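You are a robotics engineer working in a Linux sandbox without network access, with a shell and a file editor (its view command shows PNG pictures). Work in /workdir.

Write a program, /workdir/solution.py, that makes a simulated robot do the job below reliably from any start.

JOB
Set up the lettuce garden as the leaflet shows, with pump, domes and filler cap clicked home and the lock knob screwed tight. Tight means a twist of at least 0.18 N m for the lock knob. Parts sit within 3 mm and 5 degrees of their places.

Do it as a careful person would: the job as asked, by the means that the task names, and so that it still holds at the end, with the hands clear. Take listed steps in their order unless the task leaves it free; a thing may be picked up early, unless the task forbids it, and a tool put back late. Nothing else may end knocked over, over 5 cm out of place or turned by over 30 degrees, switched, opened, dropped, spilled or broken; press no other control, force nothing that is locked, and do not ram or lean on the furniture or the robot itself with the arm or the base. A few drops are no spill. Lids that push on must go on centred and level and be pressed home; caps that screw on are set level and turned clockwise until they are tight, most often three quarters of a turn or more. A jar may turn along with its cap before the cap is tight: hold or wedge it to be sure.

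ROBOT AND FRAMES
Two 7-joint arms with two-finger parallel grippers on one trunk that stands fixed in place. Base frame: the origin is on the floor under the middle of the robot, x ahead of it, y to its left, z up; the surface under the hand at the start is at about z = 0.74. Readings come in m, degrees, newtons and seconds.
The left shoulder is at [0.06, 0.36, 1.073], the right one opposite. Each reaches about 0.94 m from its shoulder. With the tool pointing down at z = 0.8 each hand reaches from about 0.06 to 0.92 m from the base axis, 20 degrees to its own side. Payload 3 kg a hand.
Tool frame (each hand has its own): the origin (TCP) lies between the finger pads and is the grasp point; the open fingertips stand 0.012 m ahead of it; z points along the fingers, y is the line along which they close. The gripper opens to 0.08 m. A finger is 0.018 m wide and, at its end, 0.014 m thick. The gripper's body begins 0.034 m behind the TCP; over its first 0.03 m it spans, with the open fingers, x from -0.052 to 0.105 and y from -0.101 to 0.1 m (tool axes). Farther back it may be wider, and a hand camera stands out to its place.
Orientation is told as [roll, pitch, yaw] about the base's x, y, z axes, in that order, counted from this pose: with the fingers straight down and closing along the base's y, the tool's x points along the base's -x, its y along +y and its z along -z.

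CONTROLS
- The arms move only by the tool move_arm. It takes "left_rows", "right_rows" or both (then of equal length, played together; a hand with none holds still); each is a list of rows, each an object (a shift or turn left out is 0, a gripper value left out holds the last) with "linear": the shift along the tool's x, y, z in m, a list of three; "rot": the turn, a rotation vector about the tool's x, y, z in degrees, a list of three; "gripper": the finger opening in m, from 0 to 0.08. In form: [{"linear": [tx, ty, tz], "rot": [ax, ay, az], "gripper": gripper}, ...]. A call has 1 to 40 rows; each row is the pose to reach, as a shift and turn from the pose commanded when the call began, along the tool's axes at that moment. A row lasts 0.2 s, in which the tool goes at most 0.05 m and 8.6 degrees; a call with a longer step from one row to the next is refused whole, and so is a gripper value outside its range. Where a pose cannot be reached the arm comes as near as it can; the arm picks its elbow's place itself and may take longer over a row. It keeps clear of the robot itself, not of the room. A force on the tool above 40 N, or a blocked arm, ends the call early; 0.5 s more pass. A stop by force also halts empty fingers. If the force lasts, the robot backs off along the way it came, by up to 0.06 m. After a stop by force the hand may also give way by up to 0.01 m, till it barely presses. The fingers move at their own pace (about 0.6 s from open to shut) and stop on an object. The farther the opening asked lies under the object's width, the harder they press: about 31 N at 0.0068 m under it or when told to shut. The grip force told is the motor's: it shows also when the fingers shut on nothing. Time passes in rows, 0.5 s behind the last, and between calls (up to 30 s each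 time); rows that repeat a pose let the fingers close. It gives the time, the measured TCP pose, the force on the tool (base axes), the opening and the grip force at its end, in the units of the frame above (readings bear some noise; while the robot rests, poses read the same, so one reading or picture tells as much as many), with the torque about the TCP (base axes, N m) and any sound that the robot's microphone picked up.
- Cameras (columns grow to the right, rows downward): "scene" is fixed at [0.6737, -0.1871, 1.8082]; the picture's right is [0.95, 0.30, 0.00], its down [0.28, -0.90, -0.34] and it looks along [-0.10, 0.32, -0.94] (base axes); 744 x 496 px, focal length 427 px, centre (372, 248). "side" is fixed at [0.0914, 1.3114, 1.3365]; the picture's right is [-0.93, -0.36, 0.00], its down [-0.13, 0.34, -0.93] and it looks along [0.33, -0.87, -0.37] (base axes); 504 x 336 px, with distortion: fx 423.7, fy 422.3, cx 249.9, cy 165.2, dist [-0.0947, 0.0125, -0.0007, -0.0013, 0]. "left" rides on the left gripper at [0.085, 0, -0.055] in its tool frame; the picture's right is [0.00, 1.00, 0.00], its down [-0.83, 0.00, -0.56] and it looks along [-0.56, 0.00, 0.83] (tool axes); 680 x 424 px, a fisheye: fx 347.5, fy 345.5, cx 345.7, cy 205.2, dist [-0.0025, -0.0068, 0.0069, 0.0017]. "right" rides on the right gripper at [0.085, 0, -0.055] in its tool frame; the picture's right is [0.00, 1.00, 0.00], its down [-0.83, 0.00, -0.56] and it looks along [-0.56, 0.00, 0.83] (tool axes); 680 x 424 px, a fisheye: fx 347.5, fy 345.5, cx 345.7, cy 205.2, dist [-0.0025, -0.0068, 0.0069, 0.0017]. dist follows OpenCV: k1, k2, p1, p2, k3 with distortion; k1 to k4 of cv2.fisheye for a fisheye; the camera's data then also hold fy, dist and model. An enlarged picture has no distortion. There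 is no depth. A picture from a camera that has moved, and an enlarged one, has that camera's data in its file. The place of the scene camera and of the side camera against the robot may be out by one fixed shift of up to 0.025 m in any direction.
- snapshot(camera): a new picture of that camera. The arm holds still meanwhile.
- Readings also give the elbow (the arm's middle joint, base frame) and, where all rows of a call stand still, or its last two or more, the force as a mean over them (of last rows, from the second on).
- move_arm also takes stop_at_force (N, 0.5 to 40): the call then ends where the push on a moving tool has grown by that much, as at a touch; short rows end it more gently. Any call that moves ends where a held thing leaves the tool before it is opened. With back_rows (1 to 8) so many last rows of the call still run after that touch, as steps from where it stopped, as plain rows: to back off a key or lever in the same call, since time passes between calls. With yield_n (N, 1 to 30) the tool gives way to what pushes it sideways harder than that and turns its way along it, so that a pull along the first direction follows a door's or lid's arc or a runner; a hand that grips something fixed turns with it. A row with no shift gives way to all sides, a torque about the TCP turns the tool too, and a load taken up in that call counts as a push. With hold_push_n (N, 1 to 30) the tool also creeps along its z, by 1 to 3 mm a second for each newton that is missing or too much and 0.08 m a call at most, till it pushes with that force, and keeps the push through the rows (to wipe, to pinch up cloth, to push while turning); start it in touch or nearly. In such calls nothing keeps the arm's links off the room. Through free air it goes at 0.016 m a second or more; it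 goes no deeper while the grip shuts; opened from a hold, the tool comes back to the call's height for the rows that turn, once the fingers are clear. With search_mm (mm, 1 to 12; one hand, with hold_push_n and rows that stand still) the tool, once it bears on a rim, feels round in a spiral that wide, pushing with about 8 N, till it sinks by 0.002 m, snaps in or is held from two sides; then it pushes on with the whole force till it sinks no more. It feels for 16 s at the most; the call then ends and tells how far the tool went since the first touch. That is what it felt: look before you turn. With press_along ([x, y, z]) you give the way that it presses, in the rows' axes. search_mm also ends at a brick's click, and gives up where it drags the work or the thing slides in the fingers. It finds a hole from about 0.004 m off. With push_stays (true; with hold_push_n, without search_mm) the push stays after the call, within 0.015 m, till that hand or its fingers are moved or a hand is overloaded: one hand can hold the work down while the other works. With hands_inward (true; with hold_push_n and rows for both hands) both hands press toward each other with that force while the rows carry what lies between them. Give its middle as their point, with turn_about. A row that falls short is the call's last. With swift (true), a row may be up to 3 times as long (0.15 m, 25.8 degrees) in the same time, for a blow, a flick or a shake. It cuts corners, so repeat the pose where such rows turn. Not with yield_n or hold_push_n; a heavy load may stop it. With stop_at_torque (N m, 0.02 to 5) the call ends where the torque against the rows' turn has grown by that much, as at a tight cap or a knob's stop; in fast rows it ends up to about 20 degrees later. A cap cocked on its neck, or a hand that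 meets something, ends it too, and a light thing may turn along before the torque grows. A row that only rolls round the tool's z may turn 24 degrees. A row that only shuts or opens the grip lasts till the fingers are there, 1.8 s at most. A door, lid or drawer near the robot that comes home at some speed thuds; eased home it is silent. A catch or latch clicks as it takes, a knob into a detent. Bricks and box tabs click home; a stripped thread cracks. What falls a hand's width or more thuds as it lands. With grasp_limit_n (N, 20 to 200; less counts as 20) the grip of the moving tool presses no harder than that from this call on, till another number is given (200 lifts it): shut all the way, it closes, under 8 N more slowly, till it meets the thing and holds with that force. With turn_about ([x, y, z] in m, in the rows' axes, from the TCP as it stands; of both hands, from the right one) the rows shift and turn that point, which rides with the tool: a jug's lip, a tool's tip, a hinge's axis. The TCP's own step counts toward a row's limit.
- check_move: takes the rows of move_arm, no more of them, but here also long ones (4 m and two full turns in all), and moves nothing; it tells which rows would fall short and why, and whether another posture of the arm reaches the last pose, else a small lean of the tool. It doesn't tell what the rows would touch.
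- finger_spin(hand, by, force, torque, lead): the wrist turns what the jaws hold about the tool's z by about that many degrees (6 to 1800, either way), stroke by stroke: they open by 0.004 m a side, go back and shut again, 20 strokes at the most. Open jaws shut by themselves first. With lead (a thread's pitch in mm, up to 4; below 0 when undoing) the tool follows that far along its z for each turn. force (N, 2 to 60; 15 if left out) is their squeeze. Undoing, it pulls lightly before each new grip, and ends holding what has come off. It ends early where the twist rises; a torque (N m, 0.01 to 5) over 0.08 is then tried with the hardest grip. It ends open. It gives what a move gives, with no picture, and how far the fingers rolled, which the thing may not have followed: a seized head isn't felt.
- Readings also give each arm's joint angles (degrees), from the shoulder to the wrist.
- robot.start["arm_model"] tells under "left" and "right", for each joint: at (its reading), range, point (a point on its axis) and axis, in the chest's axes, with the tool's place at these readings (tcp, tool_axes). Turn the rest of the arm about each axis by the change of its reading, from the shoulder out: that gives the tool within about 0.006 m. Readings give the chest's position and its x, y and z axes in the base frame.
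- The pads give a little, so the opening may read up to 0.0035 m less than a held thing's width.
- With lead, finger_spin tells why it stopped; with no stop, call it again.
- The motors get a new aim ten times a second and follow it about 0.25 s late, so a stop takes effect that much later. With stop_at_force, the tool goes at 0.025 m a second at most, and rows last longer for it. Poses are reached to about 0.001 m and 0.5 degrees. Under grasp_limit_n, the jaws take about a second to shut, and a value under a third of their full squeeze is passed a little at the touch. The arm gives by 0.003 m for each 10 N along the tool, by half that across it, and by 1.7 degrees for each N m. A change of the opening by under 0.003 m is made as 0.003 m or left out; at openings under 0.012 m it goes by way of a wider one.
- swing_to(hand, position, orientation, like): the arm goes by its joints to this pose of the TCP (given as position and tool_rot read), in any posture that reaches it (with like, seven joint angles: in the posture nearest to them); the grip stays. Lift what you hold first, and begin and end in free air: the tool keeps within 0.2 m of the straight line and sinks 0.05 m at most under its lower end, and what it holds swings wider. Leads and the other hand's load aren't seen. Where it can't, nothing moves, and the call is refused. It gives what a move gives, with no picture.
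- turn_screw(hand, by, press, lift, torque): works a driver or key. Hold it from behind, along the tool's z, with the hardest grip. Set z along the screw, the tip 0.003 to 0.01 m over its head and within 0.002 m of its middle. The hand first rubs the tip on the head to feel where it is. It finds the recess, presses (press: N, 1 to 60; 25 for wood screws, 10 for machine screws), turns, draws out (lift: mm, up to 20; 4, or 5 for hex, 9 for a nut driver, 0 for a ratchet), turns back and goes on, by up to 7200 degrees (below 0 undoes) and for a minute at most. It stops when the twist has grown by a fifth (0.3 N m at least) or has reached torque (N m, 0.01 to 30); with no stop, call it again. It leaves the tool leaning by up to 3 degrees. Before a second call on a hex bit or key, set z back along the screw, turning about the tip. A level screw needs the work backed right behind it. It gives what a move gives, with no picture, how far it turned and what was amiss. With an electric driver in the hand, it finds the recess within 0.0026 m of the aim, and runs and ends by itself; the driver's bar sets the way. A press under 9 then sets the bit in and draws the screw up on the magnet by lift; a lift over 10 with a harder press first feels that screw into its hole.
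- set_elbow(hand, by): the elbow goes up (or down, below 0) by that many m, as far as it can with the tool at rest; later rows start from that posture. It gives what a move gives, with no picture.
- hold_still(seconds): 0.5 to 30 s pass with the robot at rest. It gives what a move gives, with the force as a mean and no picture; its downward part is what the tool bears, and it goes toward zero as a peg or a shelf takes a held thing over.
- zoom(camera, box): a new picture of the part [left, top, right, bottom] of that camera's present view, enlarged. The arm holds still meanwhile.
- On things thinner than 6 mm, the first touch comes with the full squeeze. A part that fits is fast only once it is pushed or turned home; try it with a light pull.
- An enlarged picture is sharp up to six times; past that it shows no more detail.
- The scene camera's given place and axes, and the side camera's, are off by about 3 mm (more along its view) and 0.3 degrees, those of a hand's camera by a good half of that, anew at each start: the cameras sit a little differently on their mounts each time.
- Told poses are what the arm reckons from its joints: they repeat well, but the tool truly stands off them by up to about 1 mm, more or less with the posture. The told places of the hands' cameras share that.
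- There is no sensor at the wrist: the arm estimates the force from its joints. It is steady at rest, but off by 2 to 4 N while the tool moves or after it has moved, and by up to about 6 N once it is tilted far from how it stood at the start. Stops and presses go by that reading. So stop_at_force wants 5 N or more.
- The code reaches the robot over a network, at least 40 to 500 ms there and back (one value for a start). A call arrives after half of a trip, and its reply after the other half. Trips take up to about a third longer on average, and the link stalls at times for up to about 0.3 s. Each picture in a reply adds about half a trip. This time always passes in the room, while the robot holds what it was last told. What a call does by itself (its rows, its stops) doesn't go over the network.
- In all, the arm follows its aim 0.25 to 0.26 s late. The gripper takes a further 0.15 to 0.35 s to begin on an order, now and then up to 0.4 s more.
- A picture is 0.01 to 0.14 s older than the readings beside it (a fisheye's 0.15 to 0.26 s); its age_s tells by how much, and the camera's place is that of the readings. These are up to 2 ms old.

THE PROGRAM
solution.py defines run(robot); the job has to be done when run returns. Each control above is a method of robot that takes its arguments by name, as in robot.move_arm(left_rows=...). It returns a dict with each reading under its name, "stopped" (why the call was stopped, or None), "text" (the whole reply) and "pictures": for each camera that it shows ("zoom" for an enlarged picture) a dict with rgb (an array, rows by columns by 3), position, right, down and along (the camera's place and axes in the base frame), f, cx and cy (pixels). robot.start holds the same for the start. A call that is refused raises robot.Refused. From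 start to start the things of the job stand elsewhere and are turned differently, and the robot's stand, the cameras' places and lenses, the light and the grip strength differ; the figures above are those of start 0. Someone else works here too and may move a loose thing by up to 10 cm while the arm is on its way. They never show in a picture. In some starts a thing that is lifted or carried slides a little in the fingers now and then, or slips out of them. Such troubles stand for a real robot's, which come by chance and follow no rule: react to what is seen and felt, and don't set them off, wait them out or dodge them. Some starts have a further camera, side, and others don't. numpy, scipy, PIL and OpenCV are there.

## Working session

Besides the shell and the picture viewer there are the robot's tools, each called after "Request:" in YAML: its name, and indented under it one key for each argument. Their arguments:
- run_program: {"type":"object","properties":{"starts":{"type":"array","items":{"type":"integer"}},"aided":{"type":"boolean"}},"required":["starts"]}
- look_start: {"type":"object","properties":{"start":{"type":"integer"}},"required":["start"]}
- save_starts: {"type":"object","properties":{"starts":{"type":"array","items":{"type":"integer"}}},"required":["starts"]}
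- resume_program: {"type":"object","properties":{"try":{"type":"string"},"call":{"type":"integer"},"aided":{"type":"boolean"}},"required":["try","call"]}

Start 0 reads:
time_s: 0.0
left_position: [0.4146, 0.3045, 1.1024]
left_tool_rot: [0.0, 0.0, 0.0]
left_wrist_force: [0.0, 0.0, 0.0]
left_moment: [0.0, 0.0, 0.0]
left_grip_width: 0.0801
left_grip_force: 0.0
left_joint angles: [4.4, -35.5, 3.9, 147.6, 2.4, 67.8, 6.7]
left_elbow: [-0.0561, 0.3628, 1.3782]
right_position: [0.4076, -0.0496, 1.0768]
right_tool_rot: [0.0, 0.0, 0.0]
right_wrist_force: [0.0, 0.0, 0.0]
right_moment: [0.0, 0.0, 0.0]
right_grip_width: 0.0801
right_grip_force: 0.1
right_joint angles: [31.9, -14.3, 9.4, 133.4, 2.6, 60.8, 39.7]
right_elbow: [0.0531, -0.3478, 1.3989]
chest position: [-0.0001, 0.0, 1.0729]
chest axes: [[1.0, 0.0, 0.0], [0.0, 1.0, 0.0], [0.0, 0.0, 1.0]]
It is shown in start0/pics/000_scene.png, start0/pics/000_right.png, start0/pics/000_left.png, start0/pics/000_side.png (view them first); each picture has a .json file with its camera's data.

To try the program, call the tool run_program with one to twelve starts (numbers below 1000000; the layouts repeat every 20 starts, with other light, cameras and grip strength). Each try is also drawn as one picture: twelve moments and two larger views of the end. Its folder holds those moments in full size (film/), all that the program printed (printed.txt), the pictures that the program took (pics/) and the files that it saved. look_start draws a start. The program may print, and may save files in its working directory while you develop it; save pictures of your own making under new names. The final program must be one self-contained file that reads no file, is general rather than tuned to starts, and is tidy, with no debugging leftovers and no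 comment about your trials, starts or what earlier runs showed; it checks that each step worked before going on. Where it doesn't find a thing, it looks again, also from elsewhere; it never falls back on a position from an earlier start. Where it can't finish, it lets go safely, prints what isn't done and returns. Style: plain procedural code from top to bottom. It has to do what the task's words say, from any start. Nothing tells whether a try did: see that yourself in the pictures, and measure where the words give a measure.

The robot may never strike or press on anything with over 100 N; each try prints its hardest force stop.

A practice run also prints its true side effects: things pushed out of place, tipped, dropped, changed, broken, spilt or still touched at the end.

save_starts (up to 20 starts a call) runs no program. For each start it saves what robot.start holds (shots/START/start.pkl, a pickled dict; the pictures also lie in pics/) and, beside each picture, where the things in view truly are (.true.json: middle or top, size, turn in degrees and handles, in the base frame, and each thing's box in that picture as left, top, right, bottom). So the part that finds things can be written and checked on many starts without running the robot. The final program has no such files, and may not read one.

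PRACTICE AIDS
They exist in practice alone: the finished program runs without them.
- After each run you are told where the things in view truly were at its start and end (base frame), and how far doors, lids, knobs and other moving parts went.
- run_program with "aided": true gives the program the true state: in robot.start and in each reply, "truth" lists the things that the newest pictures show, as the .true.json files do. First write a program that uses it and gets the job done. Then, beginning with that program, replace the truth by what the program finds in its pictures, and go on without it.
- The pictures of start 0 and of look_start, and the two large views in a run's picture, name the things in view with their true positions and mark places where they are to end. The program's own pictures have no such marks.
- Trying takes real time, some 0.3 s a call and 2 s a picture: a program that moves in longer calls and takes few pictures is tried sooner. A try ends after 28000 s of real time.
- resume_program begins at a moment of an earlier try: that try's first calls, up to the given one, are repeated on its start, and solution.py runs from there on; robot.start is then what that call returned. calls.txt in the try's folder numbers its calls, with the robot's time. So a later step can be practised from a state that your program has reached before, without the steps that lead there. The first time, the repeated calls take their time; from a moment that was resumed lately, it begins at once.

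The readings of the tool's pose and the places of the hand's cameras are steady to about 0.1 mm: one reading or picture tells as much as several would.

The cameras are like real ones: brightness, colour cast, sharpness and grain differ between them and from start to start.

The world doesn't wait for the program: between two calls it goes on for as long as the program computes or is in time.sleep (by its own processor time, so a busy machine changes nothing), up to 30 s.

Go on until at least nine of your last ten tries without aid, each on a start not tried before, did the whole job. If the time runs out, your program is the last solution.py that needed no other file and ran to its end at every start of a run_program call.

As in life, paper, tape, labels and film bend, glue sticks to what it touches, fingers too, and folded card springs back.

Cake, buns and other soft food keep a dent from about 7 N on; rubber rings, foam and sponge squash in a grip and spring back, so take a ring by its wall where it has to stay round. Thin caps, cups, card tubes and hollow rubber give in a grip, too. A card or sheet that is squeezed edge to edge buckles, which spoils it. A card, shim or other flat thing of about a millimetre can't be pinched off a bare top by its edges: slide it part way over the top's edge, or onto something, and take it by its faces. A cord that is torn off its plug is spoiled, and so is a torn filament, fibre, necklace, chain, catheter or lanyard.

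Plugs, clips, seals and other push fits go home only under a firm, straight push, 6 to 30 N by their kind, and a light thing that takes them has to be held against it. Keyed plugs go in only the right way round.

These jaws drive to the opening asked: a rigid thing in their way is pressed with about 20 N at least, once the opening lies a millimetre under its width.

```bash
cd /workdir; ls -laR . | head -50; for f in start0/pics/*.json; do echo $f; cat $f; echo; done; nproc; free -g; python3 -V
```

```text
.:
total 16
drwxr-xr-x  4 agent agent 4096 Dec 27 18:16 .
drwxr-xr-x 22 root  root  4096 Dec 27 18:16 ..
drwxr-xr-x  2 agent agent 4096 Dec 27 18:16 pics
drwxr-xr-x  3 agent agent 4096 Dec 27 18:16 start0

./pics:
total 8
drwxr-xr-x 2 agent agent 4096 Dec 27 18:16 .
drwxr-xr-x 4 agent agent 4096 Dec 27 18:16 ..

./start0:
total 12
drwxr-xr-x 3 agent agent 4096 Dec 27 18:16 .
drwxr-xr-x 4 agent agent 4096 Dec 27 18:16 ..
drwxr-xr-x 2 agent agent 4096 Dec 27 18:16 pics

./start0/pics:
total 1724
drwxr-xr-x 2 agent agent   4096 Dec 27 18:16 .
drwxr-xr-x 3 agent agent   4096 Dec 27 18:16 ..
-rw-r--r-- 1 agent agent    274 Jan  1  1970 000_left.json
-rw-r--r-- 1 agent agent 436956 Jan  1  1970 000_left.png
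-rw-r--r-- 1 agent agent    275 Jan  1  1970 000_right.json
-rw-r--r-- 1 agent agent 385989 Jan  1  1970 000_right.png
-rw-r--r-- 1 agent agent    196 Jan  1  1970 000_scene.json
-rw-r--r-- 1 agent agent 655453 Jan  1  1970 000_scene.png
-rw-r--r-- 1 agent agent    279 Jan  1  1970 000_side.json
-rw-r--r-- 1 agent agent 252232 Jan  1  1970 000_side.png
start0/pics/000_left.json
{"position": [0.3304, 0.3041, 1.1577], "right": [-0.0003, 1.0, -0.0011], "down": [0.8271, 0.0009, 0.5622], "along": [0.5622, -0.0008, -0.8271], "f": 347.5, "cx": 345.7, "cy": 205.2, "fy": 345.5, "dist": [-0.0025, -0.0068, 0.0069, 0.0017], "model": "fisheye", "age_s": 0.234}
start0/pics/000_right.json
{"position": [0.3213, -0.0494, 1.1311], "right": [-0.0005, 1.0, -0.0013], "down": [0.8273, 0.0012, 0.5618], "along": [0.5618, -0.0008, -0.8273], "f": 347.5, "cx": 345.7, "cy": 205.2, "fy": 345.5, "dist": [-0.0025, -0.0068, 0.0069, 0.0017], "model": "fisheye", "age_s": 0.243}
start0/pics/000_scene.json
{"position": [0.6737, -0.1871, 1.8082], "right": [0.955, 0.2966, 0.0], "down": [0.2791, -0.8986, -0.3386], "along": [-0.1004, 0.3234, -0.9409], "f": 427.4, "cx": 372.0, "cy": 248.0, "age_s": 0.12}
start0/pics/000_side.json
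{"position": [0.0914, 1.3114, 1.3365], "right": [-0.9336, -0.3582, 0.0], "down": [-0.1321, 0.3444, -0.9295], "along": [0.3329, -0.8678, -0.3689], "f": 423.7, "cx": 249.9, "cy": 165.2, "fy": 422.3, "dist": [-0.0947, 0.0125, -0.0007, -0.0013, 0], "model": "radial", "age_s": 0.101}
2
               total        used        free      shared  buff/cache   available
Mem:               3           0           3           0           0           3
Swap:              0           0           0
Python 3.13.15
```

View /workdir/start0/pics/000_scene.png

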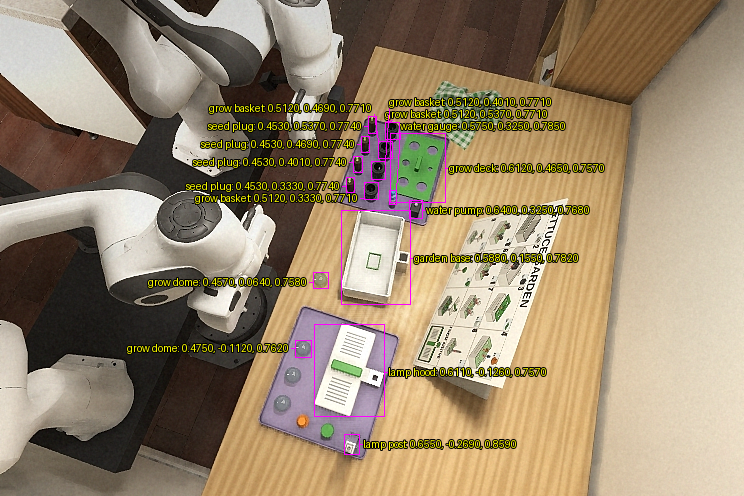

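View /workdir/start0/pics/000_right.png

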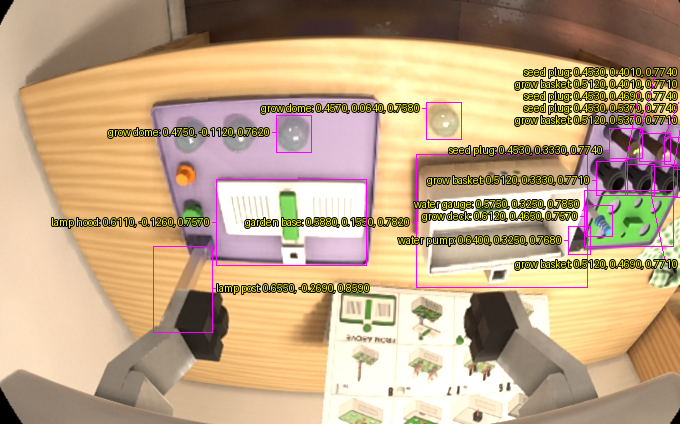

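View /workdir/start0/pics/000_left.png

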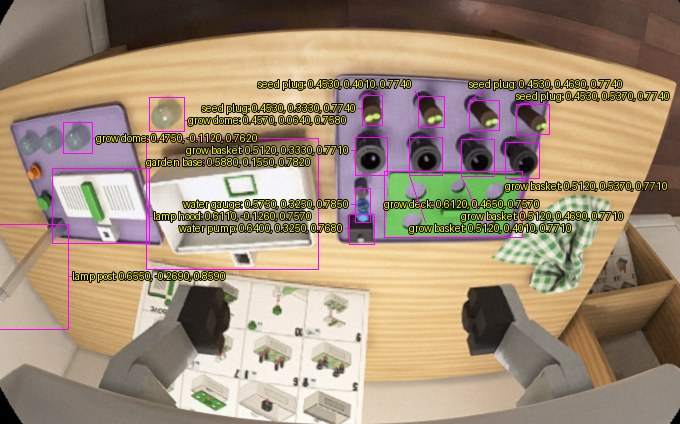

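View /workdir/start0/pics/000_side.png

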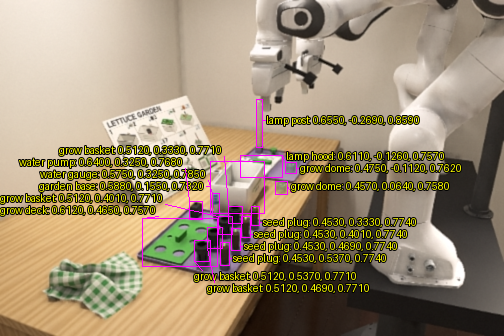

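Request:
save_starts:
  starts: [0,1,2,3,4,5,6,7,8,9,10,11,12,13,14,15,16,17,18,19]

```text
shots/0: start.pkl, pics/000_scene.true.json, pics/000_right.true.json, pics/000_left.true.json, pics/000_side.true.json
shots/1: start.pkl, pics/000_scene.true.json, pics/000_right.true.json, pics/000_left.true.json, pics/000_side.true.json
shots/2: start.pkl, pics/000_scene.true.json, pics/000_right.true.json, pics/000_left.true.json, pics/000_side.true.json
shots/3: start.pkl, pics/000_scene.true.json, pics/000_right.true.json, pics/000_left.true.json, pics/000_side.true.json
shots/4: start.pkl, pics/000_scene.true.json, pics/000_right.true.json, pics/000_left.true.json, pics/000_side.true.json
shots/5: start.pkl, pics/000_scene.true.json, pics/000_right.true.json, pics/000_left.true.json, pics/000_side.true.json
shots/6: start.pkl, pics/000_scene.true.json, pics/000_right.true.json, pics/000_left.true.json, pics/000_side.true.json
shots/7: start.pkl, pics/000_scene.true.json, pics/000_right.true.json, pics/000_left.true.json, pics/000_side.true.json
shots/8: start.pkl, pics/000_scene.true.json, pics/000_right.true.json, pics/000_left.true.json, pics/000_side.true.json
shots/9: start.pkl, pics/000_scene.true.json, pics/000_right.true.json, pics/000_left.true.json, pics/000_side.true.json
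shots/10: start.pkl, pics/000_scene.true.json, pics/000_right.true.json, pics/000_left.true.json, pics/000_side.true.json
shots/11: start.pkl, pics/000_scene.true.json, pics/000_right.true.json, pics/000_left.true.json, pics/000_side.true.json
shots/12: start.pkl, pics/000_scene.true.json, pics/000_right.true.json, pics/000_left.true.json, pics/000_side.true.json
shots/13: start.pkl, pics/000_scene.true.json, pics/000_right.true.json, pics/000_left.true.json, pics/000_side.true.json
shots/14: start.pkl, pics/000_scene.true.json, pics/000_right.true.json, pics/000_left.true.json, pics/000_side.true.json
shots/15: start.pkl, pics/000_scene.true.json, pics/000_right.true.json, pics/000_left.true.json, pics/000_side.true.json
shots/16: start.pkl, pics/000_scene.true.json, pics/000_right.true.json, pics/000_left.true.json, pics/000_side.true.json
shots/17: start.pkl, pics/000_scene.true.json, pics/000_right.true.json, pics/000_left.true.json, pics/000_side.true.json
shots/18: start.pkl, pics/000_scene.true.json, pics/000_right.true.json, pics/000_left.true.json, pics/000_side.true.json
shots/19: start.pkl, pics/000_scene.true.json, pics/000_right.true.json, pics/000_left.true.json, pics/000_side.true.json
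```

```bash
cd /workdir; ls shots/0 shots/0/pics; cat shots/0/pics/000_scene.true.json; echo; python3 -c "
import pickle
d=pickle.load(open('shots/0/start.pkl','rb'))
for k,v in d.items():
    if k!='pictures': print(k, repr(v)[:3000])
for k,v in d['pictures'].items(): print(k, {a:(b.shape if a=='rgb' else b) for a,b in v.items()})
"; pip list 2>/dev/null
```

```text
shots/0:
pics
start.pkl

shots/0/pics:
000_left.json
000_left.png
000_left.true.json
000_right.json
000_right.png
000_right.true.json
000_scene.json
000_scene.png
000_scene.true.json
000_side.json
000_side.png
000_side.true.json
{"time_s": 0.0, "things": [{"name": "garden base", "centre": [0.588, 0.155, 0.782], "size": [0.21, 0.148, 0.085], "yaw": -84.0, "tilt": 0, "foot_top_z": [0.74, 0.825], "box": [341, 210, 410, 304]}, {"name": "grow deck", "centre": [0.612, 0.465, 0.757], "size": [0.203, 0.113, 0.026], "yaw": -90.0, "tilt": 0, "foot_top_z": [0.744, 0.77], "box": [390, 133, 445, 202]}, {"name": "water gauge", "centre": [0.575, 0.325, 0.785], "size": [0.019, 0.019, 0.083], "yaw": -90.0, "tilt": 0, "foot_top_z": [0.744, 0.827], "box": [389, 190, 396, 204]}, {"name": "grow basket", "centre": [0.512, 0.537, 0.771], "size": [0.038, 0.036, 0.055], "yaw": -90.0, "tilt": 0, "foot_top_z": [0.744, 0.799], "box": [385, 122, 399, 139]}, {"name": "seed plug", "centre": [0.453, 0.537, 0.774], "size": [0.022, 0.022, 0.06], "yaw": -90.0, "tilt": 0, "foot_top_z": [0.744, 0.804], "box": [368, 116, 376, 133]}, {"name": "grow basket", "centre": [0.512, 0.469, 0.771], "size": [0.038, 0.036, 0.055], "yaw": -90.0, "tilt": 0, "foot_top_z": [0.744, 0.799], "box": [378, 141, 392, 158]}, {"name": "seed plug", "centre": [0.453, 0.469, 0.774], "size": [0.022, 0.022, 0.06], "yaw": -90.0, "tilt": 0, "foot_top_z": [0.744, 0.804], "box":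 [361, 136, 369, 152]}, {"name": "grow basket", "centre": [0.512, 0.401, 0.771], "size": [0.038, 0.036, 0.055], "yaw": -90.0, "tilt": 0, "foot_top_z": [0.744, 0.799], "box": [371, 161, 385, 179]}, {"name": "seed plug", "centre": [0.453, 0.401, 0.774], "size": [0.022, 0.022, 0.06], "yaw": -90.0, "tilt": 0, "foot_top_z": [0.744, 0.804], "box": [353, 156, 362, 172]}, {"name": "grow basket", "centre": [0.512, 0.333, 0.771], "size": [0.038, 0.036, 0.055], "yaw": -90.0, "tilt": 0, "foot_top_z": [0.744, 0.799], "box": [364, 182, 378, 199]}, {"name": "seed plug", "centre": [0.453, 0.333, 0.774], "size": [0.022, 0.022, 0.06], "yaw": -90.0, "tilt": 0, "foot_top_z": [0.744, 0.804], "box": [346, 177, 354, 192]}, {"name": "lamp post", "centre": [0.655, -0.269, 0.859], "size": [0.018, 0.018, 0.231], "yaw": -91.0, "tilt": 0, "foot_top_z": [0.744, 0.975], "box": [344, 434, 359, 454]}, {"name": "lamp hood", "centre": [0.611, -0.126, 0.757], "size": [0.2, 0.135, 0.027], "yaw": -91.0, "tilt": 0, "foot_top_z": [0.744, 0.771], "box": [314, 324, 384, 416]}, {"name": "water pump", "centre": [0.64, 0.325, 0.768], "size": [0.036, 0.026, 0.048], "yaw": -90.0, "tilt": 0, "foot_top_z": [0.744, 0.792], "box": [409, 200, 422, 218]}, {"name": "grow dome", "centre": [0.457, 0.064, 0.758], "size": [0.036, 0.035, 0.036], "yaw": -30.0, "tilt": 0, "foot_top_z": [0.74, 0.776], "box": [313, 272, 328, 288]}, {"name": "grow dome", "centre": [0.475, -0.112, 0.762], "size": [0.036, 0.035, 0.036], "yaw": -91.0, "tilt": 0, "foot_top_z": [0.744, 0.78], "box": [295, 340, 311, 357]}]}
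stopped None
text 'time_s: 0.0\nleft_position: [0.4146, 0.3045, 1.1024]\nleft_tool_rot: [0.0, 0.0, 0.0]\nleft_wrist_force: [0.0, 0.0, 0.0]\nleft_moment: [0.0, 0.0, 0.0]\nleft_grip_width: 0.0801\nleft_grip_force: 0.0\nleft_joint angles: [4.4, -35.5, 3.9, 147.6, 2.4, 67.8, 6.7]\nleft_elbow: [-0.0561, 0.3628, 1.3782]\nright_position: [0.4076, -0.0496, 1.0768]\nright_tool_rot: [0.0, 0.0, 0.0]\nright_wrist_force: [0.0, 0.0, 0.0]\nright_moment: [0.0, 0.0, 0.0]\nright_grip_width: 0.0801\nright_grip_force: 0.1\nright_joint angles: [31.9, -14.3, 9.4, 133.4, 2.6, 60.8, 39.7]\nright_elbow: [0.0531, -0.3478, 1.3989]\nchest position: [-0.0001, 0.0, 1.0729]\nchest axes: [[1.0, 0.0, 0.0], [0.0, 1.0, 0.0], [0.0, 0.0, 1.0]]'
time_s 0.0
left_position [0.4146, 0.3045, 1.1024]
left_tool_rot [0.0, 0.0, 0.0]
left_wrist_force [0.0, 0.0, 0.0]
left_moment [0.0, 0.0, 0.0]
left_grip_width 0.0801
left_grip_force 0.0
left_joint angles [4.4, -35.5, 3.9, 147.6, 2.4, 67.8, 6.7]
left_elbow [-0.0561, 0.3628, 1.3782]
right_position [0.4076, -0.0496, 1.0768]
right_tool_rot [0.0, 0.0, 0.0]
right_wrist_force [0.0, 0.0, 0.0]
right_moment [0.0, 0.0, 0.0]
right_grip_width 0.0801
right_grip_force 0.1
right_joint angles [31.9, -14.3, 9.4, 133.4, 2.6, 60.8, 39.7]
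right_elbow [0.0531, -0.3478, 1.3989]
chest position [-0.0001, 0.0, 1.0729]
chest axes [[1.0, 0.0, 0.0], [0.0, 1.0, 0.0], [0.0, 0.0, 1.0]]
arm_model {'left': {'at': [4.44, -35.47, 3.91, 147.62, 2.44, 67.83, 6.69], 'range': [[-164.0, 164.0], [-99.0, 99.0], [-164.0, 164.0], [6.0, 174.0], [-164.0, 164.0], [-33.0, 179.0], [-209.0, 119.0]], 'point': [[0.06, 0.36, 0.0], [0.06, 0.36, 0.0], [-0.1228, 0.3742, 0.2574], [-0.0564, 0.3634, 0.3051], [0.3272, 0.3148, 0.2364], [0.3272, 0.3148, 0.2364], [0.4146, 0.3045, 0.1294]], 'axis': [[0.0, 0.0, -1.0], [0.0775, 0.997, 0.0], [0.5785, -0.045, -0.8144], [0.1327, 0.9904, 0.0395], [-0.9196, 0.1081, 0.3777], [0.1168, 0.9932, 0.0001], [0.0004, -0.0001, 1.0]], 'slides': [False, False, False, False, False, False, False], 'tcp': [0.4145, 0.3045, 0.0294], 'tool_axes': [[-1.0, 0.0003, 0.0004], [0.0003, 1.0, 0.0001], [-0.0004, 0.0001, -1.0]]}, 'right': {'at': [31.89, -14.35, 9.37, 133.38, 2.64, 60.84, 39.69], 'range': [[-164.0, 164.0], [-99.0, 99.0], [-164.0, 164.0], [6.0, 174.0], [-164.0, 164.0], [-33.0, 179.0], [-209.0, 119.0]], 'point': [[0.06, -0.36, 0.0], [0.06, -0.36, 0.0], [-0.0065, -0.4014, 0.3061], [0.0534, -0.3483, 0.3263], [0.3399, -0.1057, 0.211], [0.3399, -0.1057, 0.211], [0.4076, -0.0495, 0.1039]], 'axis': [[0.0, 0.0, 1.0], [-0.5283, 0.8491, 0.0], [-0.2104, -0.1309, 0.9688], [-0.6551, 0.7545, -0.0403], [0.6719, 0.5574, -0.4877], [-0.6385, 0.7696, -0.0001], [-0.0003, -0.0004, -1.0]], 'slides': [False, False, False, False, False, False, False], 'tcp': [0.4076, -0.0496, 0.0039], 'tool_axes': [[-1.0, 0.0002, 0.0003], [0.0002, 1.0, -0.0004], [-0.0003, -0.0004, -1.0]]}}
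scene {'position': array([ 0.6737, -0.1871,  1.8082]), 'right': array([0.955 , 0.2966, 0.    ]), 'down': array([ 0.2791, -0.8986, -0.3386]), 'along': array([-0.1004,  0.3234, -0.9409]), 'f': 427.4, 'cx': 372.0, 'cy': 248.0, 'age_s': 0.12, 'rgb': (496, 744, 3)}
right {'position': array([ 0.3213, -0.0494,  1.1311]), 'right': array([-5.0e-04,  1.0e+00, -1.3e-03]), 'down': array([0.8273, 0.0012, 0.5618]), 'along': array([ 5.618e-01, -8.000e-04, -8.273e-01]), 'f': 347.5, 'cx': 345.7, 'cy': 205.2, 'fy': 345.5, 'dist': array([-0.0025, -0.0068,  0.0069,  0.0017]), 'model': 'fisheye', 'age_s': 0.243, 'rgb': (424, 680, 3)}
left {'position': array([0.3304, 0.3041, 1.1577]), 'right': array([-3.0e-04,  1.0e+00, -1.1e-03]), 'down': array([0.8271, 0.0009, 0.5622]), 'along': array([ 5.622e-01, -8.000e-04, -8.271e-01]), 'f': 347.5, 'cx': 345.7, 'cy': 205.2, 'fy': 345.5, 'dist': array([-0.0025, -0.0068,  0.0069,  0.0017]), 'model': 'fisheye', 'age_s': 0.234, 'rgb': (424, 680, 3)}
side {'position': array([0.0914, 1.3114, 1.3365]), 'right': array([-0.9336, -0.3582,  0.    ]), 'down': array([-0.1321,  0.3444, -0.9295]), 'along': array([ 0.3329, -0.8678, -0.3689]), 'f': 423.7, 'cx': 249.9, 'cy': 165.2, 'fy': 422.3, 'dist': array([-0.0947,  0.0125, -0.0007, -0.0013,  0.    ]), 'model': 'radial', 'age_s': 0.101, 'rgb': (336, 504, 3)}
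```

```bash
cd /workdir; python3 -c "
import pickle, numpy as np
from PIL import Image
for g in range(2):
    W=Image.new('RGB',(3*600,4*440))
    for i in range(10):
        s=g*10+i
        d=pickle.load(open(f'shots/{s}/start.pkl','rb'))
        im=Image.fromarray(d['pictures']['scene']['rgb']).resize((600,400))
        W.paste(im,((i%3)*600,(i//3)*440))
        print(s,list(d['pictures']),d['left_position'],d['right_position'],d['chest position'],d['pictures']['scene']['position'],d['pictures']['scene']['f'],d['pictures']['scene']['rgb'].shape, d['pictures']['left']['f'], d['pictures']['left']['rgb'].shape, d['pictures']['left'].get('model'))
    W.save(f'/tmp/sheet{g}.png')
"; python3 -c "
import numpy, scipy, cv2, PIL; print(numpy.__version__, scipy.__version__, cv2.__version__, PIL.__version__)"; python3 -c "import matplotlib"; python3 -c "import torch"; which gcc
```

```text
0 ['scene', 'right', 'left', 'side'] [0.4146, 0.3045, 1.1024] [0.4076, -0.0496, 1.0768] [-0.0001, 0.0, 1.0729] [ 0.6737 -0.1871  1.8082] 427.4 (496, 744, 3) 347.5 (424, 680, 3) fisheye
1 ['scene', 'right', 'left', 'side'] [0.4852, 0.4174, 1.0186] [0.4066, -0.0561, 1.0628] [-0.0001, -0.0, 1.073] [0.6691 0.0879 1.8602] 622.2 (496, 744, 3) 347.5 (424, 680, 3) fisheye
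2 ['scene', 'right', 'left', 'side'] [0.5374, 0.2271, 1.0317] [0.6204, -0.2308, 1.0084] [-0.0, -0.0001, 1.073] [ 0.3953 -0.3322  1.7653] 540.9 (496, 744, 3) 347.5 (424, 680, 3) fisheye
3 ['scene', 'right', 'left', 'side'] [0.5688, 0.3163, 1.0378] [0.6327, -0.2347, 1.0538] [0.0001, 0.0, 1.073] [ 0.4291 -0.1651  1.8178] 595.5 (496, 744, 3) 347.5 (424, 680, 3) fisheye
4 ['scene', 'right', 'left', 'side'] [0.5851, 0.2803, 1.0361] [0.5307, -0.2292, 1.0224] [0.0, 0.0001, 1.0731] [0.0565 0.6604 1.3636] 607.9 (496, 744, 3) 347.5 (424, 680, 3) fisheye
5 ['scene', 'right', 'left', 'side'] [0.5835, 0.3158, 1.088] [0.5608, -0.1403, 1.0098] [-0.0001, -0.0002, 1.0729] [ 0.3897 -0.1833  2.1788] 567.5 (496, 744, 3) 347.5 (424, 680, 3) fisheye
6 ['scene', 'right', 'left', 'side'] [0.5263, 0.2949, 1.0386] [0.4974, -0.2051, 1.0407] [0.0, -0.0002, 1.0729] [ 0.1527 -0.2745  2.1109] 681.4 (496, 744, 3) 347.5 (424, 680, 3) fisheye
7 ['scene', 'right', 'left', 'side'] [0.535, 0.1293, 1.0679] [0.5472, -0.2963, 1.053] [0.0, 0.0001, 1.073] [ 0.8641 -0.2118  1.809 ] 514.1 (496, 744, 3) 347.5 (424, 680, 3) fisheye
8 ['scene', 'right', 'left', 'side'] [0.6218, 0.3045, 1.1076] [0.6309, -0.1507, 1.007] [-0.0001, -0.0, 1.073] [ 0.3676 -0.1843  1.8118] 602.0 (496, 744, 3) 347.5 (424, 680, 3) fisheye
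9 ['scene', 'right', 'left', 'side'] [0.4957, 0.4162, 1.0228] [0.6403, -0.158, 1.0411] [-0.0, 0.0, 1.073] [0.4908 0.2388 1.8185] 496.7 (496, 744, 3) 347.5 (424, 680, 3) fisheye
10 ['scene', 'right', 'left', 'side'] [0.6406, 0.2511, 1.0528] [0.5483, -0.1887, 1.0503] [-0.0, -0.0, 1.073] [ 0.593  -0.1345  1.8283] 421.9 (496, 744, 3) 347.5 (424, 680, 3) fisheye
11 ['scene', 'right', 'left', 'side'] [0.4617, 0.3899, 1.0538] [0.4993, -0.1407, 1.0969] [-0.0, -0.0001, 1.073] [ 0.1675 -0.1545  2.1119] 681.4 (496, 744, 3) 347.5 (424, 680, 3) fisheye
12 ['scene', 'right', 'left', 'side'] [0.4494, 0.2556, 1.0419] [0.6801, -0.1584, 1.0142] [0.0001, -0.0, 1.0731] [0.5962 0.2286 1.8573] 559.4 (496, 744, 3) 347.5 (424, 680, 3) fisheye
13 ['scene', 'right', 'left', 'side'] [0.5832, 0.2929, 1.1028] [0.5178, -0.1905, 1.0183] [0.0002, 0.0001, 1.073] [ 0.7624 -0.1927  1.7762] 418.3 (496, 744, 3) 347.5 (424, 680, 3) fisheye
14 ['scene', 'right', 'left', 'side'] [0.4975, 0.2743, 1.0879] [0.5042, -0.1827, 1.0407] [0.0001, -0.0001, 1.0731] [0.4579 0.3926 1.8517] 391.8 (496, 744, 3) 347.5 (424, 680, 3) fisheye
15 ['scene', 'right', 'left', 'side'] [0.4689, 0.2674, 1.046] [0.5871, -0.2457, 1.0509] [0.0001, -0.0, 1.073] [0.668  0.0952 1.8472] 564.4 (496, 744, 3) 347.5 (424, 680, 3) fisheye
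16 ['scene', 'right', 'left', 'side'] [0.6165, 0.1819, 1.0951] [0.4936, -0.2158, 1.057] [0.0001, -0.0002, 1.0729] [ 0.6313 -0.0635  1.8227] 498.5 (496, 744, 3) 347.5 (424, 680, 3) fisheye
17 ['scene', 'right', 'left', 'side'] [0.5239, 0.2735, 1.0326] [0.6282, -0.2421, 1.0052] [0.0001, 0.0, 1.0731] [ 0.4736 -0.2652  1.8524] 438.6 (496, 744, 3) 347.5 (424, 680, 3) fisheye
18 ['scene', 'right', 'left', 'side'] [0.4253, 0.3823, 1.044] [0.4063, -0.0538, 1.1036] [-0.0, -0.0001, 1.0729] [0.5823 0.25   1.8664] 516.0 (496, 744, 3) 347.5 (424, 680, 3) fisheye
19 ['scene', 'right', 'left', 'side'] [0.5518, 0.22, 1.036] [0.5947, -0.2084, 1.0319] [-0.0, -0.0003, 1.0732] [ 0.7895 -0.2001  1.8577] 418.2 (496, 744, 3) 347.5 (424, 680, 3) fisheye
2.3.5 1.16.1 4.12.0 12.3.0Traceback (most recent call last):
  File "<string>", line 1, in <module>
    import matplotlib
ModuleNotFoundError: No module named 'matplotlib'
Traceback (most recent call last):
  File "<string>", line 1, in <module>
    import torch
ModuleNotFoundError: No module named 'torch'
which: no gcc in (/usr/local/sbin:/usr/local/bin:/usr/sbin:/usr/bin:/sbin:/bin)
```

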